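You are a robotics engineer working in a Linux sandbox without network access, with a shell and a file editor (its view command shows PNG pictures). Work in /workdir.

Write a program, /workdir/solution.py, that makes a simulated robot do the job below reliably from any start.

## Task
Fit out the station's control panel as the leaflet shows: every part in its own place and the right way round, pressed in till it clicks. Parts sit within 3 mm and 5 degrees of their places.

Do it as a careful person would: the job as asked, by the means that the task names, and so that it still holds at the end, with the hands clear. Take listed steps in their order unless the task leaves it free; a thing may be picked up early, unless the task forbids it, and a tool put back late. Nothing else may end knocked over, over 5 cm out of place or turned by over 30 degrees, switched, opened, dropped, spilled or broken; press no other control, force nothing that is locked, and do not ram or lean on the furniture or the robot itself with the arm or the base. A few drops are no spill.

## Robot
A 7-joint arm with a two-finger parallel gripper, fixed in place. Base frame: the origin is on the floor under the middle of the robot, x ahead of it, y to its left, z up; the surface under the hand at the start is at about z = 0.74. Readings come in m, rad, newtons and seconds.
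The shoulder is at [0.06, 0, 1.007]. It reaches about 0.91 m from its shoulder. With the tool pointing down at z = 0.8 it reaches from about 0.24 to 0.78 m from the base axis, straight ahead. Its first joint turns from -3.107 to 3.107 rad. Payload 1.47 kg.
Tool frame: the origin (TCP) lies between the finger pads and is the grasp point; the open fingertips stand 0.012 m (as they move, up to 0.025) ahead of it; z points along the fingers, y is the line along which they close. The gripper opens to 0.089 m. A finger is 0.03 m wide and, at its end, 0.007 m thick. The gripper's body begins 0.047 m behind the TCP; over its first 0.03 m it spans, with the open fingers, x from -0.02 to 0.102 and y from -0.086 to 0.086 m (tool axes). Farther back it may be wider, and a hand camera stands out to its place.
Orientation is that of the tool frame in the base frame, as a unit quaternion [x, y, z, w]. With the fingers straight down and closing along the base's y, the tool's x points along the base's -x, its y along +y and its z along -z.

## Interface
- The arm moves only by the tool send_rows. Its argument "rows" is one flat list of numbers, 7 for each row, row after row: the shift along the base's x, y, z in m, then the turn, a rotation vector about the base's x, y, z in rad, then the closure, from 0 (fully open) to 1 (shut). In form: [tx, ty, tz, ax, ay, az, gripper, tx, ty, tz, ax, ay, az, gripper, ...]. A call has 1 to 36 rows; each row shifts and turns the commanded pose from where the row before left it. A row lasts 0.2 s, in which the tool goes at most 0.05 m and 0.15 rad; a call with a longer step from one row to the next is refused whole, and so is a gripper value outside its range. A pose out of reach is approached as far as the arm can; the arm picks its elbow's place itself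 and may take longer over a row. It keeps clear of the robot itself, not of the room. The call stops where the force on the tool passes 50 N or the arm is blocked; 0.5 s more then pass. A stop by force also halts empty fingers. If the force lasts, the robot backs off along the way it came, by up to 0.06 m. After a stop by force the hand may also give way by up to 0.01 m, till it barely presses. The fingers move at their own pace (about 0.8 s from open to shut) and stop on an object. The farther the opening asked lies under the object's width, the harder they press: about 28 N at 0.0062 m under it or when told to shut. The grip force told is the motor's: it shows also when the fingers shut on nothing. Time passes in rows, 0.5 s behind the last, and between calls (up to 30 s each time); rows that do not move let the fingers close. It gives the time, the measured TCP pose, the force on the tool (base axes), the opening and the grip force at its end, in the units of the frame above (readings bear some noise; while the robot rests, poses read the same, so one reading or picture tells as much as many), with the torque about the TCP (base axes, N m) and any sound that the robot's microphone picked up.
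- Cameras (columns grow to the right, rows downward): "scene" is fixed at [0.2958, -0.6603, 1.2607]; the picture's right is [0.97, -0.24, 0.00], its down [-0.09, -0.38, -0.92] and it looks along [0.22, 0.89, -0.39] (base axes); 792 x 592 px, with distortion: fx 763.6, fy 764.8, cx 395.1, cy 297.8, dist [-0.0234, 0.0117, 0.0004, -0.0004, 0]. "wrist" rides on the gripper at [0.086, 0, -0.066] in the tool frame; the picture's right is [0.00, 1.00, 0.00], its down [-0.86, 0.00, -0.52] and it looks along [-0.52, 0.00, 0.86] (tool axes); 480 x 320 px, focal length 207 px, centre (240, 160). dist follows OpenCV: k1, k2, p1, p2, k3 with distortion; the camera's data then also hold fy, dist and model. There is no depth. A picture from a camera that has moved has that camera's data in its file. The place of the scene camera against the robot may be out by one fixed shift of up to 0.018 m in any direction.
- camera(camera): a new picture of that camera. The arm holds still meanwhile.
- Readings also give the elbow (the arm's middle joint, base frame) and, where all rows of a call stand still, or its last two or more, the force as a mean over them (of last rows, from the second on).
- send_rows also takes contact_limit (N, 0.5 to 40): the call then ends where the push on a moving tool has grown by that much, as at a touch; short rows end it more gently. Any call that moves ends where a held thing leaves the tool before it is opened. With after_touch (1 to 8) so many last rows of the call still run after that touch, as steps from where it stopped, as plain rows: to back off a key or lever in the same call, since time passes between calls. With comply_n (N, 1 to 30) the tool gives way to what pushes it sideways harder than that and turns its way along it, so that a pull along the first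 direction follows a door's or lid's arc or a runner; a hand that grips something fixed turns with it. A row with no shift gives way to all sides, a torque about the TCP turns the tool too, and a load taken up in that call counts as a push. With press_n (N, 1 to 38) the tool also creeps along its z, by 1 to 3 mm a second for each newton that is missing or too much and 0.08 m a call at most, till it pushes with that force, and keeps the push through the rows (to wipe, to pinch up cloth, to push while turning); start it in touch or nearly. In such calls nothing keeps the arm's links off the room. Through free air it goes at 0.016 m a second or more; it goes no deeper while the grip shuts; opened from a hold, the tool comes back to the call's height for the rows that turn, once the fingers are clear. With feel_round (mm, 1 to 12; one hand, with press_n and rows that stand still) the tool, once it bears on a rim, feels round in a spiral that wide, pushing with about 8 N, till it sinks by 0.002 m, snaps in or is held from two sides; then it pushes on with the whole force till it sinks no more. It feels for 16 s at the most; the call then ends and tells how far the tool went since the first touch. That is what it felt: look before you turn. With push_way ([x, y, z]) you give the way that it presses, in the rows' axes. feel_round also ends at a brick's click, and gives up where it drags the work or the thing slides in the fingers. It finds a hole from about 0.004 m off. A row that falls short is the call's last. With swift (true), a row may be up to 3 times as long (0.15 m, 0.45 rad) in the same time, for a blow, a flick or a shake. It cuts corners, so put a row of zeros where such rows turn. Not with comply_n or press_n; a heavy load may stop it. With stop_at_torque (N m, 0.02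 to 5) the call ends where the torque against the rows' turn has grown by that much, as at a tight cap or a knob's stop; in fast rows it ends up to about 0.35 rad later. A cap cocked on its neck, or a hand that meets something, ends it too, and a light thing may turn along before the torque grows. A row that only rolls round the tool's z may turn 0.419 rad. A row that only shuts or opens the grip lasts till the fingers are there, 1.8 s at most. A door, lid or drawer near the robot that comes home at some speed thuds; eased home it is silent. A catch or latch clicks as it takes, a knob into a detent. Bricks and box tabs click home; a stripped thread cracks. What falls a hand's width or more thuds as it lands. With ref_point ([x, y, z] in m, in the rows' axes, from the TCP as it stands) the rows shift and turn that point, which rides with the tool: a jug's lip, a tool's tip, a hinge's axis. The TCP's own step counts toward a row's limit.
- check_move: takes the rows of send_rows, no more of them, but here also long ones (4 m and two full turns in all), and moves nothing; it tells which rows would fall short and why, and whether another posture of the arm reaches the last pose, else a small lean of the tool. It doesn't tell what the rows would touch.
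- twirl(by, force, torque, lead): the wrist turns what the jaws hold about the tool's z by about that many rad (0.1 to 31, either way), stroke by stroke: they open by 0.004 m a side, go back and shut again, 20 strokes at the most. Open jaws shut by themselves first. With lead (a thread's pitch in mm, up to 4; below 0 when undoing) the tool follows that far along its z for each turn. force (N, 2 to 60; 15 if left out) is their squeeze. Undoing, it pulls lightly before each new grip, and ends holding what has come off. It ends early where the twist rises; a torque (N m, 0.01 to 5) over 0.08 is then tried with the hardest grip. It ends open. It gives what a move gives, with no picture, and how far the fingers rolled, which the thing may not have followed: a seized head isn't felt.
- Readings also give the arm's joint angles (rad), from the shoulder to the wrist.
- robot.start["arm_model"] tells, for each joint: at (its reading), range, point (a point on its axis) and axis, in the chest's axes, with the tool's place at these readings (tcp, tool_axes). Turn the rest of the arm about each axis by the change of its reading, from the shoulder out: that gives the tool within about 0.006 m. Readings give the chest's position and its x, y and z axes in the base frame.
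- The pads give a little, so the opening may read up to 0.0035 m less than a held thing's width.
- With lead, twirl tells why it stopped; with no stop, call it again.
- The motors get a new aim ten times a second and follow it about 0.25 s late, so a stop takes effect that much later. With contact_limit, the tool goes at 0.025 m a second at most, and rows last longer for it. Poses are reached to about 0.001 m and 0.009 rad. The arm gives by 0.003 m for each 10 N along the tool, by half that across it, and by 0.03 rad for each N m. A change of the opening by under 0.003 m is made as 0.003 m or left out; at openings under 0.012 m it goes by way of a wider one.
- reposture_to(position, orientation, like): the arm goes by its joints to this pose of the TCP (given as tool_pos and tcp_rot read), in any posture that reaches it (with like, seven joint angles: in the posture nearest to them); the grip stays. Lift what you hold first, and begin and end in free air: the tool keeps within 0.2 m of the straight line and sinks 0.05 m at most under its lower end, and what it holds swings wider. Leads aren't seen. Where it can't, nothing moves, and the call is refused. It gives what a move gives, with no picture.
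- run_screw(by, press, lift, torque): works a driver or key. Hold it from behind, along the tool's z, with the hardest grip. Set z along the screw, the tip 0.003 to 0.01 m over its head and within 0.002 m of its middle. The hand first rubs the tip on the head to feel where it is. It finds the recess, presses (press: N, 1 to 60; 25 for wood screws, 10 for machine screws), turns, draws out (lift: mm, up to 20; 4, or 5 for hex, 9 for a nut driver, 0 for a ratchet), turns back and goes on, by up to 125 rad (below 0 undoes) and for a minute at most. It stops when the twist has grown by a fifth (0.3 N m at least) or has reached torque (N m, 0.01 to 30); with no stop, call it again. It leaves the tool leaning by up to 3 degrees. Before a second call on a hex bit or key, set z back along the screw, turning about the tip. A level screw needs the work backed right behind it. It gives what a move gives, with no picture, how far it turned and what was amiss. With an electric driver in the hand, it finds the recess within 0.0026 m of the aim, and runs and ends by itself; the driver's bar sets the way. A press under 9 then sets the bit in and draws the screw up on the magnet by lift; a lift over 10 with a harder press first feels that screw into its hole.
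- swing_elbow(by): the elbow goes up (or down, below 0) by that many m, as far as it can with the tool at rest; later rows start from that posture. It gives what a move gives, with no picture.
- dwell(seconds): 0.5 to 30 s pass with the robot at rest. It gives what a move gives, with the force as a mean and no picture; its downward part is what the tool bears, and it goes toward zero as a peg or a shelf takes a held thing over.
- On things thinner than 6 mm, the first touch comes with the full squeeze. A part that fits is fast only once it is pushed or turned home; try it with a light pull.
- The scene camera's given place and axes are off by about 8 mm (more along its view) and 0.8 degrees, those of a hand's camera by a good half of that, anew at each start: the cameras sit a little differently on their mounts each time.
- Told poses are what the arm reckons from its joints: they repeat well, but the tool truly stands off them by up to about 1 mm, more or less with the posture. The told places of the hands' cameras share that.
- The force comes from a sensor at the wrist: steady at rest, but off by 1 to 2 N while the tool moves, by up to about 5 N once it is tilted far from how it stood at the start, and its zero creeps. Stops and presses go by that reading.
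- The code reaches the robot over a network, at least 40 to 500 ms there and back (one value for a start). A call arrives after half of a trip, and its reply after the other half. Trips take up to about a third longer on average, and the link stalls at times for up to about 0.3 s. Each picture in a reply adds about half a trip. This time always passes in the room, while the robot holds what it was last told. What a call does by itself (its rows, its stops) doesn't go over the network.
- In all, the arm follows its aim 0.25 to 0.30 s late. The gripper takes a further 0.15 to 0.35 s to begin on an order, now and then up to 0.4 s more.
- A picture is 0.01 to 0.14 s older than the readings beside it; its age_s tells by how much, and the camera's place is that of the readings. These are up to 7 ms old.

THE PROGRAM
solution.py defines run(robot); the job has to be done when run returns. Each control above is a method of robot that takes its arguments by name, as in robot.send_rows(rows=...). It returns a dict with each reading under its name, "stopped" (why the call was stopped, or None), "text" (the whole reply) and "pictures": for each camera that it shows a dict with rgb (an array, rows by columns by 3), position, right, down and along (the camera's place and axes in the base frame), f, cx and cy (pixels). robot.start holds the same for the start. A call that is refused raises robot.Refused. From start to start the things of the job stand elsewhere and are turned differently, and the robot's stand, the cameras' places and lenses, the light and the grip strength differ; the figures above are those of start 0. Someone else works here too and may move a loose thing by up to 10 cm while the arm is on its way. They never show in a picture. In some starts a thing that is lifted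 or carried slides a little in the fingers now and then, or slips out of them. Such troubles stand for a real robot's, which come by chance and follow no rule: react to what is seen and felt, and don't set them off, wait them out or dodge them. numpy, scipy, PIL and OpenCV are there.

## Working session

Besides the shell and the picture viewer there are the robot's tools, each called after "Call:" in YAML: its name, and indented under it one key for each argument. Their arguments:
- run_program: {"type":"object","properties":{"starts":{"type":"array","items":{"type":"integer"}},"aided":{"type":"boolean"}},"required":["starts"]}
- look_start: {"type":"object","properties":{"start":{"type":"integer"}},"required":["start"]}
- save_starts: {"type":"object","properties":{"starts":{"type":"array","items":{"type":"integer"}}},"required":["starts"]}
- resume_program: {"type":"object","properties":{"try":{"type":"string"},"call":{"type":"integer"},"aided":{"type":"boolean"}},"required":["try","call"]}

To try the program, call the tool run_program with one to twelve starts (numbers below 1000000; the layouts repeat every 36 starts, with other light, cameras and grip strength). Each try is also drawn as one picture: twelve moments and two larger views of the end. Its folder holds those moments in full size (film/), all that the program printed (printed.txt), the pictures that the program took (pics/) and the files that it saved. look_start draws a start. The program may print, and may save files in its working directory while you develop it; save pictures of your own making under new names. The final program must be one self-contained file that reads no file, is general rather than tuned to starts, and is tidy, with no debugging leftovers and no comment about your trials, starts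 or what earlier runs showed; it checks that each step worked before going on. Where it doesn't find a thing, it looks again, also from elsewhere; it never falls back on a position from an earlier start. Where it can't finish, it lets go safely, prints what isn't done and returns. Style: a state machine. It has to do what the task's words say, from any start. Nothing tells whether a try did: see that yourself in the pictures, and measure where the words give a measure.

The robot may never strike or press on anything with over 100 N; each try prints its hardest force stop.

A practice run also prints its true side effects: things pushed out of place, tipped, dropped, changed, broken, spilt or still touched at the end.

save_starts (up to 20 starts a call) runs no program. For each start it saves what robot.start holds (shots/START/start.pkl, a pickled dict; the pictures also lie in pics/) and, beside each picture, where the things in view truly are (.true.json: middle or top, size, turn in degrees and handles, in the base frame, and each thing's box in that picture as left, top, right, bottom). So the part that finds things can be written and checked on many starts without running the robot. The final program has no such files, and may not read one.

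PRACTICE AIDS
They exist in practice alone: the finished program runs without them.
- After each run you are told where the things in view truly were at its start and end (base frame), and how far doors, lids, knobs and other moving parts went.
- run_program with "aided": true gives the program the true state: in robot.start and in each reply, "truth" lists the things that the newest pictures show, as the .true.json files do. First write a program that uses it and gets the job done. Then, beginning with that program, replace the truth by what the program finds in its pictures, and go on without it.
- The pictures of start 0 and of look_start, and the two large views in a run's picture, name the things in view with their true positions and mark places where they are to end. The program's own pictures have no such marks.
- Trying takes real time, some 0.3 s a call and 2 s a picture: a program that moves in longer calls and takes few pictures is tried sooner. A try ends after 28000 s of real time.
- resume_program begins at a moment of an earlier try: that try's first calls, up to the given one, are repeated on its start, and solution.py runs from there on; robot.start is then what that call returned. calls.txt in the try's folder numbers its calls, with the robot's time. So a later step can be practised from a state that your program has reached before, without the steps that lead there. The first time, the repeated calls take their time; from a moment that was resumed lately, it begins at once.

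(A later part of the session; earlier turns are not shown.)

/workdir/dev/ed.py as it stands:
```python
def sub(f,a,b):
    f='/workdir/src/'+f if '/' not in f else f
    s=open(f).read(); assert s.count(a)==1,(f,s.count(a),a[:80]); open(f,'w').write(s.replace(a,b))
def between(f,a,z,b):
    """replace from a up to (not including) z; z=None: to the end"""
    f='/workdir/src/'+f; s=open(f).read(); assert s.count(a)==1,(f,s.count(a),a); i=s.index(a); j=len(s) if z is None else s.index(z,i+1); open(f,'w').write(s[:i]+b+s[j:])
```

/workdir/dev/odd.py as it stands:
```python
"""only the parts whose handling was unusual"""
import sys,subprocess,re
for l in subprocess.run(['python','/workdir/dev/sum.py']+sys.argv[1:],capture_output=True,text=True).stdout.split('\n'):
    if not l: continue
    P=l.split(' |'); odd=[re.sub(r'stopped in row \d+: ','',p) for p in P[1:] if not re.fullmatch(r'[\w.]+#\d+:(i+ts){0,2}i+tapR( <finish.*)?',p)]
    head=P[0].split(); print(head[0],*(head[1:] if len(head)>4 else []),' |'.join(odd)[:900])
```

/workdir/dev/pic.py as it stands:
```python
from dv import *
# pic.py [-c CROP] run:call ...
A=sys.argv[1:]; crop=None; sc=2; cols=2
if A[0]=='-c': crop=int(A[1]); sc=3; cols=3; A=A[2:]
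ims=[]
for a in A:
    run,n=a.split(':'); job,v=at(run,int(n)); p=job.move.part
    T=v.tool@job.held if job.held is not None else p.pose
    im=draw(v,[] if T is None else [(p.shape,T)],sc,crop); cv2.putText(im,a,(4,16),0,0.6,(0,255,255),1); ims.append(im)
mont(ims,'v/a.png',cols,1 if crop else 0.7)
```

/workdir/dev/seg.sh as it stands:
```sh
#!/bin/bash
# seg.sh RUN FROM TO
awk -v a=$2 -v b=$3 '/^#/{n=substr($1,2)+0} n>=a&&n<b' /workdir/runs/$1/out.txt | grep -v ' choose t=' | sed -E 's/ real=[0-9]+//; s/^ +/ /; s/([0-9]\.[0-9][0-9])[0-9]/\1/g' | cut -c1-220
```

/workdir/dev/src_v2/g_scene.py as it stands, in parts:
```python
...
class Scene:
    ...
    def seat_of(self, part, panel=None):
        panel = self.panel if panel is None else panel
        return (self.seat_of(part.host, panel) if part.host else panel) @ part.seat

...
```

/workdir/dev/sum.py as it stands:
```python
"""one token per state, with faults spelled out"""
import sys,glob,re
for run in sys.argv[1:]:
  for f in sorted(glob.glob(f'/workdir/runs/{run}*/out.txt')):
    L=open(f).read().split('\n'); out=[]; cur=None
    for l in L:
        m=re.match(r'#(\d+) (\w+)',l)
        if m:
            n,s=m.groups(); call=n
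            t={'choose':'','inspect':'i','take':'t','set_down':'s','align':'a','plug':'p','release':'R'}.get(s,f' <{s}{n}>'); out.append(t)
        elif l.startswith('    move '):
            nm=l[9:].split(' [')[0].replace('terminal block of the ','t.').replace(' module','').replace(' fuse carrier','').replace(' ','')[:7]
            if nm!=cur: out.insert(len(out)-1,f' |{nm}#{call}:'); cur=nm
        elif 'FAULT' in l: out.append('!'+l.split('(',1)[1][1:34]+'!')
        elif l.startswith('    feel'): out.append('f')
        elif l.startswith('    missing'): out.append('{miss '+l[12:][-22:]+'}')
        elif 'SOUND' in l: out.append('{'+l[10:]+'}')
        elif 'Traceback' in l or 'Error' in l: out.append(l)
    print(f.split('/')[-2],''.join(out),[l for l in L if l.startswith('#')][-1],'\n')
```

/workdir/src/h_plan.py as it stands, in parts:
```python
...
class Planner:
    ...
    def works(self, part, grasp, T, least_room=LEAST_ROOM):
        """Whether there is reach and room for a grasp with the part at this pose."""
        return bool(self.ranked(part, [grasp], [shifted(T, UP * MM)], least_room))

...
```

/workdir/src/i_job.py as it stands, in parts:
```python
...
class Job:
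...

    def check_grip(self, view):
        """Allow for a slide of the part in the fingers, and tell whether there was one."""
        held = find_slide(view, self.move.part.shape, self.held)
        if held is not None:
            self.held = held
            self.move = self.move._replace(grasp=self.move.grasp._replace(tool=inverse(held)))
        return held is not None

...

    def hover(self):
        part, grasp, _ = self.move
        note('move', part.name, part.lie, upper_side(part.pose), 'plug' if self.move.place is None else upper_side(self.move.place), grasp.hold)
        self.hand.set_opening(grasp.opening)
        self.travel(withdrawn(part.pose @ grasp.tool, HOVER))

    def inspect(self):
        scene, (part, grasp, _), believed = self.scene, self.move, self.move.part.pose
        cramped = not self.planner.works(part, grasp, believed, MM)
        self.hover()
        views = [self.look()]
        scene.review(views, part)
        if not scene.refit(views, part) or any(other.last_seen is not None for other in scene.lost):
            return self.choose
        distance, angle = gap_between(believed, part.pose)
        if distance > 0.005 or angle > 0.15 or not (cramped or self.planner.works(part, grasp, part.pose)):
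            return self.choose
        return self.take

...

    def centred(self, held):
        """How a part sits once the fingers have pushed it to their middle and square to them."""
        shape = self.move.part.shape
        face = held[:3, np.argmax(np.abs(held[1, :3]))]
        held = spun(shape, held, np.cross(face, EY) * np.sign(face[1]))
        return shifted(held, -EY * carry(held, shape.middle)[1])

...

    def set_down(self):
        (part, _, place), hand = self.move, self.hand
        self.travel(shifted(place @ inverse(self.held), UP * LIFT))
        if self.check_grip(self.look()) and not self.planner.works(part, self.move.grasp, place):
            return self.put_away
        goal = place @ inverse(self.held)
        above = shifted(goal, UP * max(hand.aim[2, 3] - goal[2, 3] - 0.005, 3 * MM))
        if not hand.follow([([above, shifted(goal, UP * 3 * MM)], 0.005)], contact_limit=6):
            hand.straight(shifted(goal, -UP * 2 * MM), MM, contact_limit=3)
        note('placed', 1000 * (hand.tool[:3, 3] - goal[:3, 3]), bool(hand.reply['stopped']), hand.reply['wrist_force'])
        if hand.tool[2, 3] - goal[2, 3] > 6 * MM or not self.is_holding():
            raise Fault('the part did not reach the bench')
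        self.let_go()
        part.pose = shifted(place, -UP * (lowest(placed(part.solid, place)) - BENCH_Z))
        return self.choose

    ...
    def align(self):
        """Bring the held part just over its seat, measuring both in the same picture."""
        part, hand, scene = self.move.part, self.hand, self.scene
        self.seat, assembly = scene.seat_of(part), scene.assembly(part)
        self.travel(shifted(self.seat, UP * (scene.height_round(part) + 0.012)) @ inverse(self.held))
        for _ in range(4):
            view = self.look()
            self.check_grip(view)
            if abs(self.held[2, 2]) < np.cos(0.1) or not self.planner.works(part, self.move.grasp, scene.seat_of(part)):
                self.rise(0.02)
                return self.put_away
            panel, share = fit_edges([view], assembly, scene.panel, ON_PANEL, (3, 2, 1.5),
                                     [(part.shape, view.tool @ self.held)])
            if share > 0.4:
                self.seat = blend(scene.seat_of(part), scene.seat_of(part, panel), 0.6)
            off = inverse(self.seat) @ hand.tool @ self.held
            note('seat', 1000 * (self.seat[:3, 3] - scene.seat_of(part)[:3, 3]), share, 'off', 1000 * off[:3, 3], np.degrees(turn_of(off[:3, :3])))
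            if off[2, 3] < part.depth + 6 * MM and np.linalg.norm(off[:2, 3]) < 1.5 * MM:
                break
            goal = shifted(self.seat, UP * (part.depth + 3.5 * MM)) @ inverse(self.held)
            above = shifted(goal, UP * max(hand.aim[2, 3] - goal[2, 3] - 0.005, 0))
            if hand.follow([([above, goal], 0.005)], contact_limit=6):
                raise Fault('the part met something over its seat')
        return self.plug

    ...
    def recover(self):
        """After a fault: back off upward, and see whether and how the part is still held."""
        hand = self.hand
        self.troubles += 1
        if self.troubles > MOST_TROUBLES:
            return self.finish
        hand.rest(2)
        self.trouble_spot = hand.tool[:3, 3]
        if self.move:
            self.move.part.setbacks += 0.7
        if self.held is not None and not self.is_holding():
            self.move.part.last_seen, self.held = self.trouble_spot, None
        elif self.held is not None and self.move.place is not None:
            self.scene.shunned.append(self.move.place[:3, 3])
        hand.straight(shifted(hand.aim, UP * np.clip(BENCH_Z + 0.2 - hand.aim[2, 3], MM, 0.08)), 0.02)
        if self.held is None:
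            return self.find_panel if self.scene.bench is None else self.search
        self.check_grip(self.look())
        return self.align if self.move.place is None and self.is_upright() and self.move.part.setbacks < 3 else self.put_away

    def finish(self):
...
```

```bash
cd /workdir && python - <<'E'
import sys; sys.path.insert(0,'dev')
from ed import *
sub('i_job.py',"""            if abs(self.held[2, 2]) < np.cos(0.1) or not self.planner.works(part, self.move.grasp, scene.seat_of(part)):
""","""            if not self.can_plug():
""")
sub('i_job.py',"""        return self.align if self.move.place is None and self.is_upright() and self.move.part.setbacks < 3 else self.put_away
""","""        again = self.move.place is None and self.move.part.setbacks < 3 and self.can_plug()
        return self.align if again else self.put_away
""")
# move the two helpers out of the states' section
s=open('src/i_job.py').read()
i=s.index('    def centred(self, held):'); j=s.index('    def set_down(self):')
helpers=s[i:j]; s=s[:i]+s[j:]
i=s.index('    def hover(self):'); j=s.index('    def inspect(self):')
hover=s[i:j]; s=s[:i]+s[j:]
can='''    def can_plug(self):
        """Whether the part, as it sits in the fingers, can be brought straight into its seat."""
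        part, grasp, _ = self.move
        return abs(self.held[2, 2]) > np.cos(0.1) and self.planner.works(part, grasp, self.scene.seat_of(part))

'''
s=s.replace('    def check_grip(self, view):','    # ---- holding\n\n'+helpers+can+'    def check_grip(self, view):')
body=hover.split('\n')[2:-2]
s=s.replace("        self.hover()\n",'\n'.join(body)+'\n')
open('src/i_job.py','w').write(s)
E
sed -n 60,112p src/i_job.py; grep -n -A18 "def inspect" src/i_job.py; python dev/build.py dev
```

```text
        return self.scene.prepare(self.hand.picture())

    def look_at(self, target, distance, swing=0.0, leans=(0.5, 0.35, 0.2, 0, -0.2)):
        """A list with one view of the target, or with none if the arm can't get to one."""
        tools = [viewing(target, distance, heading(target - self.arm.shoulder) + swing, lean) for lean in leans]
        postures, reached = self.arm.solve(tools)
        reached &= clearance(with_arm(self.arm, postures, hand_solids(FULL_OPENING)), self.scene.obstacles()) > 0.015
        if not reached.any():
            return []
        self.hand.set_opening(FULL_OPENING)
        self.travel(tools[np.argmax(reached)])
        return [self.look()]

    def on_panel(self, x, y):
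        return carry(self.scene.panel, np.array([x, y, 0.0]))

    # ---- holding

    def centred(self, held):
        """How a part sits once the fingers have pushed it to their middle and square to them."""
        shape = self.move.part.shape
        face = held[:3, np.argmax(np.abs(held[1, :3]))]
        held = spun(shape, held, np.cross(face, EY) * np.sign(face[1]))
        return shifted(held, -EY * carry(held, shape.middle)[1])

    def is_holding(self):
        width = self.move.grasp.width
        return max(width - 5 * MM, MM) < self.hand.opening < width + 3.5 * MM

    def can_plug(self):
        """Whether the part, as it sits in the fingers, can be brought straight into its seat."""
        part, grasp, _ = self.move
        return abs(self.held[2, 2]) > np.cos(0.1) and self.planner.works(part, grasp, self.scene.seat_of(part))

    def check_grip(self, view):
        """Allow for a slide of the part in the fingers, and tell whether there was one."""
        held = find_slide(view, self.move.part.shape, self.held)
        if held is not None:
            self.held = held
            self.move = self.move._replace(grasp=self.move.grasp._replace(tool=inverse(held)))
        return held is not None

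    def let_go(self):
        """Open the fingers and rise clear of the part."""
        part, hand = self.move.part, self.hand
        part.pose, part.lie, self.held = hand.tool @ self.held, 'flat', None
        hand.set_opening(self.move.grasp.opening)
        hand.rest()
        self.rise(HOVER)

    # ---- states

    def find_panel(self):
191:    def inspect(self):
192-        scene, (part, grasp, _), believed = self.scene, self.move, self.move.part.pose
193-        cramped = not self.planner.works(part, grasp, believed, MM)
194-        note('move', part.name, part.lie, upper_side(part.pose), 'plug' if self.move.place is None else upper_side(self.move.place), grasp.hold)
195-        self.hand.set_opening(grasp.opening)
196-        self.travel(withdrawn(part.pose @ grasp.tool, HOVER))
197-        views = [self.look()]
198-        scene.review(views, part)
199-        if not scene.refit(views, part) or any(other.last_seen is not None for other in scene.lost):
200-            return self.choose
201-        distance, angle = gap_between(believed, part.pose)
202-        if distance > 0.005 or angle > 0.15 or not (cramped or self.planner.works(part, grasp, part.pose)):
203-            return self.choose
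204-        return self.take
205-
206-    def take(self):
207-        (part, grasp, _), hand = self.move, self.hand
208-        goal = part.pose @ grasp.tool
209-        hand.follow([([withdrawn(goal, 0.045), goal], 0.005)], contact_limit=6)
```

Call:
run_program:
  starts: [80,81,82,83,84,85,86,87,88,89,90,91]

```text
start 80: the program ran to its end; ended at 1373 s after 635 calls; force stops 0; side effects: none; picture: runs/025_start80/film.png
truly, at the start (base frame, m): power module middle [0.166, 0.604, 0.761], turned -81.0 degrees; processor module middle [0.387, 0.734, 0.761], turned -146.0 degrees; input module middle [0.252, 0.659, 0.754], turned 138.0 degrees; output module middle [0.363, 0.319, 0.754], turned -94.0 degrees; analogue module middle [0.245, 0.546, 0.754], turned 40.0 degrees; end module middle [0.194, 0.472, 0.752], turned 1.0 degrees; orange terminal block middle [0.488, 0.229, 0.748], turned 52.0 degrees; green terminal block middle [0.79, 0.312, 0.748], turned 79.0 degrees; red terminal block middle [0.582, 0.206, 0.748], turned 124.0 degrees; blue terminal block middle [0.541, 0.141, 0.748], turned 140.0 degrees; memory card middle [0.421, 0.279, 0.76], turned -45.0 degrees; plug-in relay middle [0.318, 0.404, 0.751], turned 123.0 degrees; plug-in relay middle [0.658, 0.273, 0.751], turned 50.0 degrees; plug-in relay middle [0.656, 0.358, 0.751], turned -80.0 degrees; plug-in relay middle [0.588, 0.316, 0.751], turned 136.0 degrees; purple fuse carrier middle [0.716, 0.222, 0.747], turned 42.0 degrees
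truly, at the end (base frame, m): power module middle [0.434, 0.551, 0.797], turned -45.0 degrees; processor module middle [0.465, 0.521, 0.799], turned -45.0 degrees; input module middle [0.491, 0.494, 0.796], turned -45.0 degrees; output module middle [0.513, 0.473, 0.797], turned -45.0 degrees; analogue module middle [0.534, 0.452, 0.796], turned -45.0 degrees; end module middle [0.554, 0.432, 0.784], turned -45.0 degrees; orange terminal block middle [0.438, 0.555, 0.834], turned -45.0 degrees; green terminal block middle [0.495, 0.498, 0.834], turned -45.0 degrees; red terminal block middle [0.516, 0.476, 0.834], turned -45.0 degrees; blue terminal block middle [0.537, 0.455, 0.834], turned -45.0 degrees; memory card middle [0.469, 0.524, 0.837], turned -45.0 degrees; plug-in relay middle [0.337, 0.51, 0.792], turned -45.0 degrees; plug-in relay middle [0.397, 0.45, 0.792], turned -45.0 degrees; plug-in relay middle [0.367, 0.48, 0.792], turned -45.0 degrees; plug-in relay middle [0.426, 0.421, 0.792], turned -45.0 degrees; purple fuse carrier middle [0.463, 0.384, 0.781], turned -45.0 degrees
The panel is fitted out.

start 81: the program ran to its end; ended at 1497 s after 733 calls; force stops 0; side effects: none; picture: runs/025_start81/film.png
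truly, at the start (base frame, m): power module middle [0.142, 0.711, 0.761], turned -82.0 degrees; processor module middle [0.288, 0.37, 0.761], turned 111.0 degrees; input module middle [0.127, 0.598, 0.754], turned 39.0 degrees; output module middle [0.29, 0.57, 0.754], turned 146.0 degrees; analogue module middle [0.013, 0.568, 0.754], turned -55.0 degrees; end module middle [0.263, 0.738, 0.752], turned 108.0 degrees; orange terminal block middle [0.385, 0.191, 0.748], turned 65.0 degrees; green terminal block middle [0.715, 0.244, 0.748], turned 80.0 degrees; red terminal block middle [0.537, 0.194, 0.748], turned -127.0 degrees; blue terminal block middle [0.755, 0.048, 0.748], turned -2.0 degrees; memory card middle [0.385, 0.244, 0.76], turned -45.0 degrees; plug-in relay middle [0.532, 0.281, 0.751], turned -30.0 degrees; plug-in relay middle [0.743, 0.185, 0.751], turned -45.0 degrees; plug-in relay middle [0.693, 0.152, 0.751], turned 128.0 degrees; plug-in relay middle [0.537, 0.079, 0.751], turned 99.0 degrees; purple fuse carrier middle [0.636, 0.088, 0.747], turned 16.0 degrees
truly, at the end (base frame, m): power module middle [0.596, 0.249, 0.761], turned 106.0 degrees; processor module middle [0.43, 0.485, 0.799], turned -45.0 degrees; input module middle [0.456, 0.459, 0.796], turned -45.0 degrees; output module middle [0.477, 0.438, 0.796], turned -45.0 degrees; analogue module middle [0.498, 0.416, 0.796], turned -45.0 degrees; end module middle [0.518, 0.397, 0.784], turned -45.0 degrees; orange terminal block middle [0.385, 0.191, 0.748], turned 65.0 degrees; green terminal block middle [0.46, 0.462, 0.834], turned -45.0 degrees; red terminal block middle [0.481, 0.441, 0.834], turned -45.0 degrees; blue terminal block middle [0.502, 0.42, 0.834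], turned -45.0 degrees; memory card middle [0.434, 0.489, 0.837], turned -45.0 degrees; plug-in relay middle [0.302, 0.474, 0.792], turned -45.0 degrees; plug-in relay middle [0.361, 0.415, 0.792], turned -45.0 degrees; plug-in relay middle [0.391, 0.385, 0.792], turned -45.0 degrees; plug-in relay middle [0.332, 0.445, 0.792], turned -45.0 degrees; purple fuse carrier middle [0.428, 0.349, 0.781], turned -45.0 degrees
Not fitted: power module, terminal block of the power module

start 82: the program ran to its end; ended at 1523 s after 671 calls; force stops 0; side effects: none; picture: runs/025_start82/film.png
truly, at the start (base frame, m): power module middle [0.328, -0.143, 0.761], turned -5.0 degrees; processor module middle [0.447, 0.153, 0.761], turned -119.0 degrees; input module middle [0.675, 0.134, 0.754], turned 88.0 degrees; output module middle [0.467, 0.258, 0.754], turned -63.0 degrees; analogue module middle [0.462, 0.033, 0.754], turned 10.0 degrees; end module middle [0.342, 0.084, 0.752], turned 21.0 degrees; orange terminal block middle [0.364, -0.02, 0.748], turned -136.0 degrees; green terminal block middle [0.338, -0.537, 0.748], turned 145.0 degrees; red terminal block middle [0.357, -0.658, 0.748], turned 158.0 degrees; blue terminal block middle [0.309, -0.415, 0.748], turned -5.0 degrees; memory card middle [0.345, -0.25, 0.76], turned -90.0 degrees; plug-in relay middle [0.462, -0.445, 0.751], turned -52.0 degrees; plug-in relay middle [0.355, -0.315, 0.751], turned 7.0 degrees; plug-in relay middle [0.498, -0.378, 0.751], turned -108.0 degrees; plug-in relay middle [0.615, -0.378, 0.751], turned 80.0 degrees; purple fuse carrier middle [0.294, -0.279, 0.747], turned 84.0 degrees
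truly, at the end (base frame, m): power module middle [0.547, -0.067, 0.797], turned -90.0 degrees; processor module middle [0.547, -0.111, 0.799], turned -90.0 degrees; input module middle [0.547, -0.148, 0.797], turned -90.0 degrees; output module middle [0.547, -0.178, 0.796], turned -90.0 degrees; analogue module middle [0.547, -0.208, 0.796], turned -90.0 degrees; end module middle [0.547, -0.236, 0.784], turned -90.0 degrees; orange terminal block middle [0.552, -0.067, 0.834], turned -90.0 degrees; green terminal block middle [0.552, -0.148, 0.834], turned -90.0 degrees; red terminal block middle [0.552, -0.178, 0.834], turned -90.0 degrees; blue terminal block middle [0.552, -0.208, 0.834], turned -90.0 degrees; memory card middle [0.552, -0.111, 0.837], turned -90.0 degrees; plug-in relay middle [0.449, -0.028, 0.792], turned -90.0 degrees; plug-in relay middle [0.449, -0.112, 0.792], turned -90.0 degrees; plug-in relay middle [0.449, -0.154, 0.792], turned -90.0 degrees; plug-in relay middle [0.449, -0.07, 0.792], turned -90.0 degrees; purple fuse carrier middle [0.449, -0.206, 0.781], turned -90.0 degrees
The panel is fitted out.

start 83: the program ran to its end; ended at 1428 s after 642 calls; force stops 0; side effects: none; picture: runs/025_start83/film.png
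truly, at the start (base frame, m): power module middle [0.272, 0.529, 0.761], turned -65.0 degrees; processor module middle [0.178, 0.631, 0.761], turned -100.0 degrees; input module middle [0.187, 0.452, 0.754], turned 104.0 degrees; output module middle [0.256, 0.29, 0.754], turned -175.0 degrees; analogue module middle [0.333, 0.233, 0.754], turned -91.0 degrees; end module middle [0.114, 0.396, 0.752], turned -93.0 degrees; orange terminal block middle [0.633, 0.076, 0.748], turned -159.0 degrees; green terminal block middle [0.699, 0.213, 0.748], turned -95.0 degrees; red terminal block middle [0.726, 0.084, 0.748], turned -76.0 degrees; blue terminal block middle [0.853, -0.013, 0.748], turned 41.0 degrees; memory card middle [0.456, 0.102, 0.76], turned -45.0 degrees; plug-in relay middle [0.432, 0.175, 0.751], turned 160.0 degrees; plug-in relay middle [0.593, 0.032, 0.751], turned -148.0 degrees; plug-in relay middle [0.468, 0.005, 0.751], turned -168.0 degrees; plug-in relay middle [0.512, 0.058, 0.751], turned 48.0 degrees; purple fuse carrier middle [0.844, 0.124, 0.747], turned -76.0 degrees
truly, at the end (base frame, m): power module middle [0.47, 0.375, 0.796], turned -45.0 degrees; processor module middle [0.501, 0.344, 0.799], turned -45.0 degrees; input module middle [0.527, 0.317, 0.796], turned -45.0 degrees; output module middle [0.548, 0.296, 0.796], turned -45.0 degrees; analogue module middle [0.569, 0.275, 0.796], turned -45.0 degrees; end module middle [0.589, 0.255, 0.784], turned -45.0 degrees; orange terminal block middle [0.473, 0.378, 0.834], turned -45.0 degrees; green terminal block middle [0.531, 0.321, 0.834], turned -45.0 degrees; red terminal block middle [0.552, 0.3, 0.834], turned -45.0 degrees; blue terminal block middle [0.573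, 0.279, 0.834], turned -45.0 degrees; memory card middle [0.504, 0.347, 0.837], turned -45.0 degrees; plug-in relay middle [0.373, 0.333, 0.792], turned -45.0 degrees; plug-in relay middle [0.462, 0.244, 0.792], turned -45.0 degrees; plug-in relay middle [0.432, 0.274, 0.792], turned -45.0 degrees; plug-in relay middle [0.402, 0.303, 0.792], turned -45.0 degrees; purple fuse carrier middle [0.499, 0.207, 0.781], turned -45.0 degrees
The panel is fitted out.

start 84: the program ran to its end; ended at 1509 s after 689 calls; force stops 0; side effects: none; picture: runs/025_start84/film.png
truly, at the start (base frame, m): power module middle [0.219, 0.696, 0.761], turned -120.0 degrees; processor module middle [0.297, 0.773, 0.761], turned -152.0 degrees; input module middle [0.351, 0.661, 0.754], turned -129.0 degrees; output module middle [0.144, 0.476, 0.754], turned -75.0 degrees; analogue module middle [0.245, 0.571, 0.754], turned -57.0 degrees; end module middle [0.04, 0.557, 0.752], turned 36.0 degrees; orange terminal block middle [0.485, 0.209, 0.748], turned 9.0 degrees; green terminal block middle [0.817, 0.273, 0.748], turned 164.0 degrees; red terminal block middle [0.318, 0.319, 0.748], turned 179.0 degrees; blue terminal block middle [0.62, 0.108, 0.748], turned 72.0 degrees; memory card middle [0.385, 0.244, 0.76], turned -45.0 degrees; plug-in relay middle [0.261, 0.362, 0.751], turned -14.0 degrees; plug-in relay middle [0.666, 0.382, 0.751], turned 20.0 degrees; plug-in relay middle [0.534, 0.281, 0.751], turned 8.0 degrees; plug-in relay middle [0.514, 0.111, 0.751], turned -31.0 degrees; purple fuse carrier middle [0.616, 0.313, 0.747], turned -145.0 degrees
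truly, at the end (base frame, m): power module middle [0.399, 0.516, 0.796], turned -45.0 degrees; processor module middle [0.43, 0.485, 0.799], turned -45.0 degrees; input module middle [0.456, 0.459, 0.796], turned -45.0 degrees; output module middle [0.477, 0.438, 0.796], turned -45.0 degrees; analogue module middle [0.499, 0.416, 0.796], turned -45.0 degrees; end module middle [0.518, 0.397, 0.784], turned -45.0 degrees; orange terminal block middle [0.402, 0.52, 0.834], turned -45.0 degrees; green terminal block middle [0.46, 0.462, 0.834], turned -45.0 degrees; red terminal block middle [0.481, 0.441, 0.834], turned -45.0 degrees; blue terminal block middle [0.502, 0.42, 0.834], turned -45.0 degrees; memory card middle [0.434, 0.489, 0.837], turned -45.0 degrees; plug-in relay middle [0.302, 0.474, 0.792], turned -45.0 degrees; plug-in relay middle [0.361, 0.415, 0.792], turned -45.0 degrees; plug-in relay middle [0.391, 0.385, 0.792], turned -45.0 degrees; plug-in relay middle [0.332, 0.445, 0.792], turned -45.0 degrees; purple fuse carrier middle [0.428, 0.348, 0.781], turned -45.0 degrees
The panel is fitted out.

start 85: the program ran to its end; ended at 1411 s after 659 calls; force stops 0; side effects: none; picture: runs/025_start85/film.png
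truly, at the start (base frame, m): power module middle [0.406, 0.571, 0.761], turned 148.0 degrees; processor module middle [0.202, 0.321, 0.761], turned -50.0 degrees; input module middle [0.073, 0.483, 0.754], turned -23.0 degrees; output module middle [0.163, 0.431, 0.754], turned 69.0 degrees; analogue module middle [0.532, 0.45, 0.754], turned -47.0 degrees; end module middle [0.117, 0.612, 0.752], turned -41.0 degrees; orange terminal block middle [0.619, 0.347, 0.748], turned -146.0 degrees; green terminal block middle [0.375, 0.216, 0.748], turned -158.0 degrees; red terminal block middle [0.573, 0.128, 0.748], turned -143.0 degrees; blue terminal block middle [0.626, -0.088, 0.748], turned -161.0 degrees; memory card middle [0.421, 0.138, 0.76], turned -45.0 degrees; plug-in relay middle [0.31, 0.251, 0.751], turned -64.0 degrees; plug-in relay middle [0.712, 0.059, 0.751], turned -35.0 degrees; plug-in relay middle [0.554, 0.046, 0.751], turned 75.0 degrees; plug-in relay middle [0.749, -0.007, 0.751], turned 63.0 degrees; purple fuse carrier middle [0.626, 0.151, 0.747], turned 157.0 degrees
truly, at the end (base frame, m): power module middle [0.434, 0.41, 0.796], turned -45.0 degrees; processor module middle [0.465, 0.379, 0.799], turned -45.0 degrees; input module middle [0.491, 0.353, 0.796], turned -45.0 degrees; output module middle [0.513, 0.332, 0.796], turned -45.0 degrees; analogue module middle [0.534, 0.31, 0.796], turned -45.0 degrees; end module middle [0.554, 0.29, 0.784], turned -45.0 degrees; orange terminal block middle [0.438, 0.414, 0.834], turned -45.0 degrees; green terminal block middle [0.495, 0.356, 0.834], turned -45.0 degrees; red terminal block middle [0.516, 0.335, 0.834], turned -45.0 degrees; blue terminal block middle [0.537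, 0.314, 0.834], turned -45.0 degrees; memory card middle [0.469, 0.383, 0.837], turned -45.0 degrees; plug-in relay middle [0.337, 0.368, 0.792], turned -45.0 degrees; plug-in relay middle [0.426, 0.279, 0.792], turned -45.0 degrees; plug-in relay middle [0.367, 0.339, 0.792], turned -45.0 degrees; plug-in relay middle [0.397, 0.309, 0.792], turned -45.0 degrees; purple fuse carrier middle [0.463, 0.242, 0.781], turned -45.0 degrees
The panel is fitted out.

start 86: the program ran to its end; ended at 1329 s after 650 calls; force stops 0; side effects: none; picture: runs/025_start86/film.png
truly, at the start (base frame, m): power module middle [0.217, 0.584, 0.761], turned -83.0 degrees; processor module middle [0.168, 0.449, 0.761], turned -135.0 degrees; input module middle [0.323, 0.665, 0.754], turned 164.0 degrees; output module middle [0.412, 0.58, 0.754], turned 122.0 degrees; analogue module middle [0.333, 0.26, 0.754], turned 165.0 degrees; end module middle [0.276, 0.434, 0.752], turned 135.0 degrees; orange terminal block middle [0.687, 0.387, 0.748], turned 132.0 degrees; green terminal block middle [0.588, 0.158, 0.748], turned 2.0 degrees; red terminal block middle [0.665, 0.125, 0.748], turned 88.0 degrees; blue terminal block middle [0.768, 0.16, 0.748], turned 85.0 degrees; memory card middle [0.456, 0.173, 0.76], turned -45.0 degrees; plug-in relay middle [0.694, -0.101, 0.751], turned -155.0 degrees; plug-in relay middle [0.806, 0.078, 0.751], turned -142.0 degrees; plug-in relay middle [0.637, 0.246, 0.751], turned -130.0 degrees; plug-in relay middle [0.499, 0.142, 0.751], turned -118.0 degrees; purple fuse carrier middle [0.674, 0.026, 0.747], turned -130.0 degrees
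truly, at the end (base frame, m): power module middle [0.47, 0.445, 0.796], turned -45.0 degrees; processor module middle [0.501, 0.414, 0.799], turned -45.0 degrees; input module middle [0.527, 0.388, 0.797], turned -45.0 degrees; output module middle [0.548, 0.367, 0.797], turned -45.0 degrees; analogue module middle [0.569, 0.346, 0.797], turned -45.0 degrees; end module middle [0.589, 0.326, 0.783], turned -45.0 degrees; orange terminal block middle [0.473, 0.449, 0.834], turned -45.0 degrees; green terminal block middle [0.53, 0.392, 0.834], turned -45.0 degrees; red terminal block middle [0.552, 0.371, 0.834], turned -45.0 degrees; blue terminal block middle [0.573, 0.349, 0.834], turned -45.0 degrees; memory card middle [0.504, 0.418, 0.837], turned -45.0 degrees; plug-in relay middle [0.402, 0.374, 0.792], turned -45.0 degrees; plug-in relay middle [0.373, 0.404, 0.792], turned -45.0 degrees; plug-in relay middle [0.432, 0.344, 0.792], turned -45.0 degrees; plug-in relay middle [0.462, 0.315, 0.792], turned -45.0 degrees; purple fuse carrier middle [0.498, 0.278, 0.781], turned -45.0 degrees
The panel is fitted out.

start 87: the program ran to its end; ended at 1686 s after 709 calls; force stops 0; side effects: none; picture: runs/025_start87/film.png
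truly, at the start (base frame, m): power module middle [0.224, 0.67, 0.761], turned 6.0 degrees; processor module middle [0.367, 0.635, 0.761], turned 69.0 degrees; input module middle [0.165, 0.347, 0.754], turned -26.0 degrees; output module middle [0.174, 0.463, 0.754], turned -98.0 degrees; analogue module middle [0.269, 0.265, 0.754], turned 131.0 degrees; end module middle [0.107, 0.538, 0.752], turned -41.0 degrees; orange terminal block middle [0.799, 0.169, 0.748], turned -76.0 degrees; green terminal block middle [0.448, 0.119, 0.748], turned -128.0 degrees; red terminal block middle [0.546, 0.217, 0.748], turned 139.0 degrees; blue terminal block middle [0.677, -0.085, 0.748], turned 150.0 degrees; memory card middle [0.385, 0.173, 0.76], turned -45.0 degrees; plug-in relay middle [0.647, 0.219, 0.751], turned 96.0 degrees; plug-in relay middle [0.726, 0.242, 0.751], turned 129.0 degrees; plug-in relay middle [0.34, 0.212, 0.751], turned 123.0 degrees; plug-in relay middle [0.624, 0.003, 0.751], turned 170.0 degrees; purple fuse carrier middle [0.759, 0.06, 0.747], turned 95.0 degrees
truly, at the end (base frame, m): power module middle [0.399, 0.445, 0.797], turned -45.0 degrees; processor module middle [0.43, 0.415, 0.799], turned -45.0 degrees; input module middle [0.456, 0.388, 0.796], turned -45.0 degrees; output module middle [0.477, 0.367, 0.797], turned -45.0 degrees; analogue module middle [0.499, 0.346, 0.796], turned -45.0 degrees; end module middle [0.518, 0.326, 0.783], turned -45.0 degrees; orange terminal block middle [0.402, 0.449, 0.834], turned -45.0 degrees; green terminal block middle [0.46, 0.392, 0.834], turned -45.0 degrees; red terminal block middle [0.481, 0.37, 0.834], turned -45.0 degrees; blue terminal block middle [0.502, 0.349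, 0.834], turned -45.0 degrees; memory card middle [0.434, 0.418, 0.837], turned -45.0 degrees; plug-in relay middle [0.391, 0.315, 0.792], turned -45.0 degrees; plug-in relay middle [0.361, 0.344, 0.792], turned -45.0 degrees; plug-in relay middle [0.302, 0.404, 0.792], turned -45.0 degrees; plug-in relay middle [0.332, 0.374, 0.792], turned -45.0 degrees; purple fuse carrier middle [0.428, 0.278, 0.781], turned -45.0 degrees
The panel is fitted out.

start 88: the program ran to its end; ended at 1381 s after 671 calls; force stops 0; side effects: none; picture: runs/025_start88/film.png
truly, at the start (base frame, m): power module middle [0.715, 0.15, 0.761], turned 140.0 degrees; processor module middle [0.459, 0.342, 0.761], turned -40.0 degrees; input module middle [0.359, 0.116, 0.754], turned -179.0 degrees; output module middle [0.342, 0.268, 0.754], turned 1.0 degrees; analogue module middle [0.615, 0.193, 0.754], turned 44.0 degrees; end module middle [0.315, 0.185, 0.752], turned 117.0 degrees; orange terminal block middle [0.655, -0.214, 0.748], turned 74.0 degrees; green terminal block middle [0.533, -0.318, 0.748], turned 33.0 degrees; red terminal block middle [0.534, -0.244, 0.748], turned 122.0 degrees; blue terminal block middle [0.387, -0.285, 0.748], turned -126.0 degrees; memory card middle [0.345, -0.15, 0.76], turned -90.0 degrees; plug-in relay middle [0.345, 0.016, 0.751], turned 65.0 degrees; plug-in relay middle [0.529, -0.431, 0.751], turned 17.0 degrees; plug-in relay middle [0.342, -0.08, 0.751], turned -151.0 degrees; plug-in relay middle [0.385, -0.36, 0.751], turned -180.0 degrees; purple fuse carrier middle [0.626, -0.292, 0.747], turned -175.0 degrees
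truly, at the end (base frame, m): power module middle [0.547, 0.033, 0.797], turned -90.0 degrees; processor module middle [0.547, -0.011, 0.799], turned -90.0 degrees; input module middle [0.547, -0.048, 0.796], turned -90.0 degrees; output module middle [0.547, -0.078, 0.797], turned -90.0 degrees; analogue module middle [0.547, -0.108, 0.796], turned -90.0 degrees; end module middle [0.547, -0.136, 0.784], turned -90.0 degrees; orange terminal block middle [0.552, 0.033, 0.834], turned -90.0 degrees; green terminal block middle [0.552, -0.048, 0.834], turned -90.0 degrees; red terminal block middle [0.552, -0.078, 0.834], turned -90.0 degrees; blue terminal block middle [0.552, -0.108, 0.834], turned -90.0 degrees; memory card middle [0.552, -0.011, 0.837], turned -90.0 degrees; plug-in relay middle [0.449, 0.072, 0.792], turned -90.0 degrees; plug-in relay middle [0.449, -0.054, 0.792], turned -90.0 degrees; plug-in relay middle [0.449, -0.012, 0.792], turned -90.0 degrees; plug-in relay middle [0.449, 0.03, 0.792], turned -90.0 degrees; purple fuse carrier middle [0.449, -0.106, 0.781], turned -90.0 degrees
The panel is fitted out.

start 89: the program ran to its end; ended at 1530 s after 694 calls; force stops 0; side effects: none; picture: runs/025_start89/film.png
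truly, at the start (base frame, m): power module middle [0.664, 0.332, 0.761], turned 47.0 degrees; processor module middle [0.339, 0.301, 0.761], turned 67.0 degrees; input module middle [0.448, 0.249, 0.754], turned -68.0 degrees; output module middle [0.462, 0.451, 0.754], turned -99.0 degrees; analogue module middle [0.304, 0.148, 0.754], turned 75.0 degrees; end module middle [0.575, 0.251, 0.752], turned -7.0 degrees; orange terminal block middle [0.311, -0.268, 0.748], turned -25.0 degrees; green terminal block middle [0.278, -0.397, 0.748], turned 1.0 degrees; red terminal block middle [0.37, -0.249, 0.748], turned -37.0 degrees; blue terminal block middle [0.252, -0.225, 0.748], turned 132.0 degrees; memory card middle [0.295, -0.1, 0.76], turned -90.0 degrees; plug-in relay middle [0.293, -0.152, 0.751], turned 105.0 degrees; plug-in relay middle [0.581, -0.385, 0.751], turned -11.0 degrees; plug-in relay middle [0.373, -0.366, 0.751], turned 155.0 degrees; plug-in relay middle [0.546, -0.316, 0.751], turned 14.0 degrees; purple fuse carrier middle [0.49, -0.235, 0.747], turned -15.0 degrees
truly, at the end (base frame, m): power module middle [0.497, 0.083, 0.797], turned -90.0 degrees; processor module middle [0.497, 0.039, 0.799], turned -90.0 degrees; input module middle [0.497, 0.002, 0.796], turned -90.0 degrees; output module middle [0.497, -0.028, 0.797], turned -90.0 degrees; analogue module middle [0.497, -0.058, 0.797], turned -90.0 degrees; end module middle [0.497, -0.086, 0.783], turned -90.0 degrees; orange terminal block middle [0.502, 0.082, 0.834], turned -90.0 degrees; green terminal block middle [0.502, 0.002, 0.834], turned -90.0 degrees; red terminal block middle [0.502, -0.028, 0.834], turned -90.0 degrees; blue terminal block middle [0.502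, -0.058, 0.834], turned -90.0 degrees; memory card middle [0.502, 0.039, 0.837], turned -90.0 degrees; plug-in relay middle [0.399, -0.004, 0.792], turned -90.0 degrees; plug-in relay middle [0.399, 0.122, 0.792], turned -90.0 degrees; plug-in relay middle [0.399, 0.08, 0.792], turned -90.0 degrees; plug-in relay middle [0.399, 0.038, 0.792], turned -90.0 degrees; purple fuse carrier middle [0.399, -0.056, 0.781], turned -90.0 degrees
The panel is fitted out.

start 90: the program ran to its end; ended at 1278 s after 621 calls; force stops 0; side effects: none; picture: runs/025_start90/film.png
truly, at the start (base frame, m): power module middle [0.352, 0.32, 0.761], turned -143.0 degrees; processor module middle [0.443, 0.314, 0.761], turned -94.0 degrees; input module middle [0.394, 0.446, 0.754], turned -154.0 degrees; output module middle [0.375, 0.223, 0.754], turned -126.0 degrees; analogue module middle [0.604, 0.373, 0.754], turned 110.0 degrees; end module middle [0.369, 0.125, 0.752], turned 98.0 degrees; orange terminal block middle [0.47, -0.246, 0.748], turned -168.0 degrees; green terminal block middle [0.313, -0.219, 0.748], turned -179.0 degrees; red terminal block middle [0.471, -0.37, 0.748], turned 70.0 degrees; blue terminal block middle [0.585, -0.234, 0.748], turned -146.0 degrees; memory card middle [0.345, -0.05, 0.76], turned -90.0 degrees; plug-in relay middle [0.388, -0.263, 0.751], turned -134.0 degrees; plug-in relay middle [0.351, -0.416, 0.751], turned 155.0 degrees; plug-in relay middle [0.528, -0.156, 0.751], turned 143.0 degrees; plug-in relay middle [0.648, -0.32, 0.751], turned -29.0 degrees; purple fuse carrier middle [0.653, -0.381, 0.747], turned -130.0 degrees
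truly, at the end (base frame, m): power module middle [0.547, 0.133, 0.796], turned -90.0 degrees; processor module middle [0.547, 0.089, 0.799], turned -90.0 degrees; input module middle [0.547, 0.052, 0.796], turned -90.0 degrees; output module middle [0.547, 0.022, 0.796], turned -90.0 degrees; analogue module middle [0.547, -0.008, 0.797], turned -90.0 degrees; end module middle [0.547, -0.036, 0.784], turned -90.0 degrees; orange terminal block middle [0.552, 0.133, 0.834], turned -90.0 degrees; green terminal block middle [0.552, 0.052, 0.834], turned -90.0 degrees; red terminal block middle [0.552, 0.022, 0.834], turned -90.0 degrees; blue terminal block middle [0.552, -0.008, 0.834], turned -90.0 degrees; memory card middle [0.552, 0.09, 0.837], turned -90.0 degrees; plug-in relay middle [0.449, 0.046, 0.792], turned -90.0 degrees; plug-in relay middle [0.449, 0.172, 0.792], turned -90.0 degrees; plug-in relay middle [0.449, 0.13, 0.792], turned -90.0 degrees; plug-in relay middle [0.449, 0.088, 0.792], turned -90.0 degrees; purple fuse carrier middle [0.449, -0.006, 0.781], turned -90.0 degrees
The panel is fitted out.

start 91: the program ran to its end; ended at 1430 s after 625 calls; force stops 0; side effects: none; picture: runs/025_start91/film.png
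truly, at the start (base frame, m): power module middle [0.339, 0.228, 0.761], turned -93.0 degrees; processor module middle [0.149, 0.505, 0.761], turned 75.0 degrees; input module middle [0.295, 0.608, 0.754], turned 147.0 degrees; output module middle [0.103, 0.417, 0.754], turned -142.0 degrees; analogue module middle [0.164, 0.344, 0.754], turned -45.0 degrees; end module middle [0.158, 0.637, 0.752], turned -72.0 degrees; orange terminal block middle [0.655, 0.293, 0.748], turned 150.0 degrees; green terminal block middle [0.758, 0.008, 0.748], turned -83.0 degrees; red terminal block middle [0.661, 0.074, 0.748], turned -26.0 degrees; blue terminal block middle [0.705, -0.04, 0.748], turned 39.0 degrees; memory card middle [0.385, 0.173, 0.76], turned -45.0 degrees; plug-in relay middle [0.375, 0.078, 0.751], turned 164.0 degrees; plug-in relay middle [0.73, 0.131, 0.751], turned -15.0 degrees; plug-in relay middle [0.642, 0.154, 0.751], turned -73.0 degrees; plug-in relay middle [0.568, 0.179, 0.751], turned 158.0 degrees; purple fuse carrier middle [0.646, -0.097, 0.747], turned 53.0 degrees
truly, at the end (base frame, m): power module middle [0.399, 0.445, 0.797], turned -45.0 degrees; processor module middle [0.43, 0.414, 0.799], turned -45.0 degrees; input module middle [0.456, 0.388, 0.797], turned -45.0 degrees; output module middle [0.477, 0.367, 0.796], turned -45.0 degrees; analogue module middle [0.499, 0.346, 0.796], turned -45.0 degrees; end module middle [0.518, 0.326, 0.784], turned -45.0 degrees; orange terminal block middle [0.402, 0.449, 0.834], turned -45.0 degrees; green terminal block middle [0.46, 0.392, 0.834], turned -45.0 degrees; red terminal block middle [0.481, 0.37, 0.834], turned -46.0 degrees; blue terminal block middle [0.502, 0.349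, 0.834], turned -45.0 degrees; memory card middle [0.434, 0.418, 0.837], turned -45.0 degrees; plug-in relay middle [0.302, 0.404, 0.792], turned -45.0 degrees; plug-in relay middle [0.332, 0.374, 0.792], turned -45.0 degrees; plug-in relay middle [0.391, 0.314, 0.792], turned -45.0 degrees; plug-in relay middle [0.361, 0.344, 0.792], turned -45.0 degrees; purple fuse carrier middle [0.428, 0.278, 0.781], turned -45.0 degrees
The panel is fitted out.
```

```bash
cd /workdir && python dev/odd.py 025 | cut -c1-420; sh dev/seg.sh 025_start81 20 140 | cut -c1-170 | grep -v -e travel -e "flat? [^p]" -e "flat? pu" -e ways | head -90
```

```text
025_start80 <find_panel0> <survey4> <find_leaflet19> <calibrate19> <find_parts30> process#76:its!fell short')! <recover83> <put_away86>siitsitapR
025_start81 <find_panel0> <survey4> <find_leaflet28> <calibrate28> <find_parts39> powerfl#39:its!the part did not reach the bench'! <recover47> <put_away50>s!the part did not reach the bench'! <recover54> <put_away57>s!the part did not reach the bench'! <recover60> <put_away63>s!the part did not reach the bench'! <recover66> <search68>{miss input module -3.00}itsitsita!the part met something over its s! <recover105> 
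025_start82 <find_panel0> <survey4> <find_leaflet18> <calibrate18> <find_parts33> process#72:iits!the held thing! <recover80> <search82>itapR |inputfl#105:iits!the held thing ! <recover113> <search115>iitsitapR
025_start83 <find_panel0> <survey4> <find_leaflet23> <calibrate23> <find_parts33> 
025_start84 <find_panel0> <survey4> <find_leaflet23> <calibrate23> <find_parts34> 
025_start85 <find_panel0> <survey4> <find_leaflet23> <calibrate23> <find_parts33> yellowf#575:its!the held thing ! <recover581> <search583>itsitapR
025_start86 <find_panel0> <survey4> <find_leaflet23> <calibrate23> <find_parts34> powerfl#34:i <search36>itsitsitapR
025_start87 <find_panel0> <survey4> <find_leaflet23> <calibrate23> <find_parts34> process#65:its{thud}!the held thing! <recover72> <search74>itsitsitapR |t.input#276:itsita!the held thing! <recover294> <search296>itsitsitsitapR |yellowf#609:itsita!the held thing ! <recover626> <search628>itsitapR
025_start88 <find_panel0> <survey4> <find_leaflet18> <calibrate18> <find_parts33> t.power#239:itsitap <try_pull270>apR |yellowf#577:it!the fingers did not close on the ! <recover582> <search584>{miss low fuse carrier -3.00}itsitsitapR
025_start89 <find_panel0> <survey4> <find_leaflet18> <calibrate18> <find_parts28> t.outpu#327:itsitsitap <try_pull364>apR
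025_start90 <find_panel0> <survey4> <find_leaflet18> <calibrate18> <find_parts28> t.input#228:it!the fingers did not close on the ! <recover233> <search235>{miss the input module -3.00}itsitapR
025_start91 <find_panel0> <survey4> <find_leaflet23> <calibrate23> <find_parts34> process#62:i <search64>itsiitsitapR
#28 find_leaflet t=37
 leaflet 7081.50 0.99 [0.04 0.20 0.00] -0.0508
#28 calibrate t=37
 calibrate 0.83 [0.43 0.43 0.74]
#39 find_parts t=56
 flat? processor module [0.27 0.40 0.76] [1 0 0] 2.71 0.69
 flat? processor module [0.27 0.40 0.76] [1 0 0] 2.71 0.69
 flat? processor module [0.14 0.68 0.76] [1 0 0] 1.41 0.71
 flat? processor module [0.14 0.68 0.76] [1 0 0] 1.41 0.71
 flat? power module [0.14 0.68 0.76] [1 0 0] 2.68 0.90
 holder [0.38 0.24 0.74] 0.62 [2.65 0.00] [2.18 0.00]
#39 inspect t=56
 move power module flat [1 0 0] [1 0 0] 2.60
 refit power module flat [0 0.00] [1 0 0] 2.78 0.92
#41 take t=80
 down [-0.27 0.44 0.42] 0.00323
 width 0.069 0.06 27.80
#44 set_down t=87
 grip? [0.27 0.29 0.33 0.25 0.27 0.14 0.41 0.17 0.16]
 placed [-0.10 0.43 26.56] True [0.1 -0.6 1.4]
 FAULT Fault('the part did not reach the bench')
#47 recover t=94
 grip? [0.27 0.29 0.33 0.22 0.23 0.17 0.21 0.23 0.15]
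#50 put_away t=97
#50 set_down t=97
 grip? [0.27 0.29 0.35 0.23 0.14 0.26 0.12 0.44 0.19]
 placed [0.19 -0.56 26.46] True [-0.1 -0.4 1.9]
 FAULT Fault('the part did not reach the bench')
#54 recover t=103
 grip? [0.26 0.29 0.33 0.24 0.24 0.14 0.2 0.15 0.15]
#57 put_away t=106
#57 set_down t=106
 grip? [0.25 0.3 0.34 0.29 0.17 0.33 0.19 0.23 0.14]
 placed [-0.70 -0.53 26.26] True [-0.3 -0.4 1.6]
 FAULT Fault('the part did not reach the bench')
#60 recover t=115
 grip? [0.22 0.28 0.34 0.35 0.28 0.14 0.42 0.22 0.22]
#63 put_away t=118
#63 set_down t=118
 grip 9.53 [0.89 1.17 -10.61] -4.87 [0.25 0.34 0.5 0.37 0.23 0.43 0.18 0.26 0.43] SLID
 placed [0.71 1.11 16.14] True [-0.8 0.4 1.9]
 FAULT Fault('the part did not reach the bench')
#66 recover t=127
#68 search t=130
 missing input module -3.00
 refit analogue module flat [0.00 0.00] [1 0 0] 2.67 0.86
 flat? power module [0.04 0.71 0.76] [-0 -1 -0] 2.78 0.92
#75 inspect t=143
 move power module flat [-0 -1 -0] [-0 -1 -0] 2.60
 refit power module flat [0 0.00] [-0 -1 -0] 2.70 0.92
#77 take t=149
 down [-0.36 0.15 0.71] 0.00857
 width 0.069 0.06 27.10
#80 set_down t=156
 grip 0.84 [0.04 -0.00 -0.34] -0.83 [0.89 0.88 0.41] 
 placed [0.49 0.13 0.21] True [0 0.5 0.6]
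#86 inspect t=167
 move power module flat [-0 -1 -0] [0 0 1] 2.60
 refit power module flat [0 0.01] [-0 -1 -0] 2.10 0.77
#88 take t=171
 down [0.47 -0.29 0.70] 0.00646
 width 0.042 0.04 27.10
#91 set_down t=178
 grip 2.27 [-0.41 -0.05 1.22] -0.49 [0.84 0.72 0.71] SLID
 placed [-0.36 -0.18 2.21] True [-0.3 0.2 0.3]
#97 inspect t=192
 move power module flat [0 0 1] plug 3.60
 refit power module flat [0.00 0.00] [0 0 1] 2.64 0.85
#99 take t=198
 down [0.05 -0.14 -0.34] 0.00219
 width 0.052 0.0506 27.50
#102 align t=205
 grip? [0.12 0.25 0.29 0.37 0.35 0.29 0.44 0.28 0.36]
 seat [0.06 -0.07 0.08] 0.67 off [0.76 -0.09 26.75] [0.30 -0.40 -0.31]
 FAULT Fault('the part met something over its seat')
#105 recover t=210
 grip? [0.15 0.21 0.26 0.35 0.33 0.34 0.34 0.26 0.35]
#108 put_away t=215
#108 set_down t=215
 grip? [0.14 0.21 0.27 0.31 0.32 0.23 0.32 0.28 0.33]
 placed [0.36 -0.26 20.53] True [-0.2 0.5 0.3]
 FAULT Fault('the part did not reach the bench')
#111 recover t=222
 grip? [0.13 0.19 0.27 0.31 0.18 0.35 0.25 0.27 0.38]
#114 put_away t=225
#114 set_down t=225
 grip 48.92 [18.30 -0.03 -21.19] -43.12 [0.17 0.21 0.21 0.32 0.25 0.71 0.51 0.65 0.34] SLID
 placed [-0.81 -0.42 -1.81] False [-0.1 0.4 -0.5]
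#120 inspect t=243
 move power module flat [0 0 1] plug 3.60
```

```bash
cd /workdir && rm -f v/a.png; python dev/pic.py 025_start81:46 025_start81:50 025_start81:104 025_start81:108 025_start81:110 025_start81:116; sh dev/seg.sh 025_start81 120 150 | cut -c1-170 | grep -v -e travel -e ways | head -30
```

```text
#120 inspect t=243
 move power module flat [0 0 1] plug 3.60
 refit power module flat [0.00 0.00] [0 0 1] 2.81 0.87
#123 take t=248
 down [-0.04 -0.19 0.17] 0.00687
 width 0.052 0.0506 27.20
#126 align t=255
 FAULT Fault('stopped in row 7: the held thing left the tool; the commanded pose is now the measured one')
#127 recover t=257
#129 search t=260
 refit relay 1 flat [0.00 0.05] [1 0 0] 2.70 0.86
 perched? power module [0.57 0.32 0.77] [0.56 0.33 0.77] [0.89 -0.2 0.40] 2.47 0.86 -0.004739
#135 inspect t=273
 move power module perched [1 0 0] [1 0 0] 2.60
 refit power module perched [0.00 0.02] [1 0 0] 2.57 0.78
#137 take t=284
 down [0.60 0.4 -0.09] 0.00216
 width 0.052 0.0506 27.10
#140 set_down t=291
 grip 1.20 [-0.53 0.11 0.74] 0.0688 [0.77 0.32 0.32] 
 placed [-0.37 -0.25 -0.77] True [-0.3 0.3 0.6]
#146 inspect t=305
 move processor module flat [1 0 0] [0 0 1] 2.60
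 refit processor module flat [0.00 0.00] [1 0 0] 2.30 0.80
#148 take t=309
 down [-0.00 0.34 -0.16] 0.00988
 width 0.052 0.0506 27.60
```

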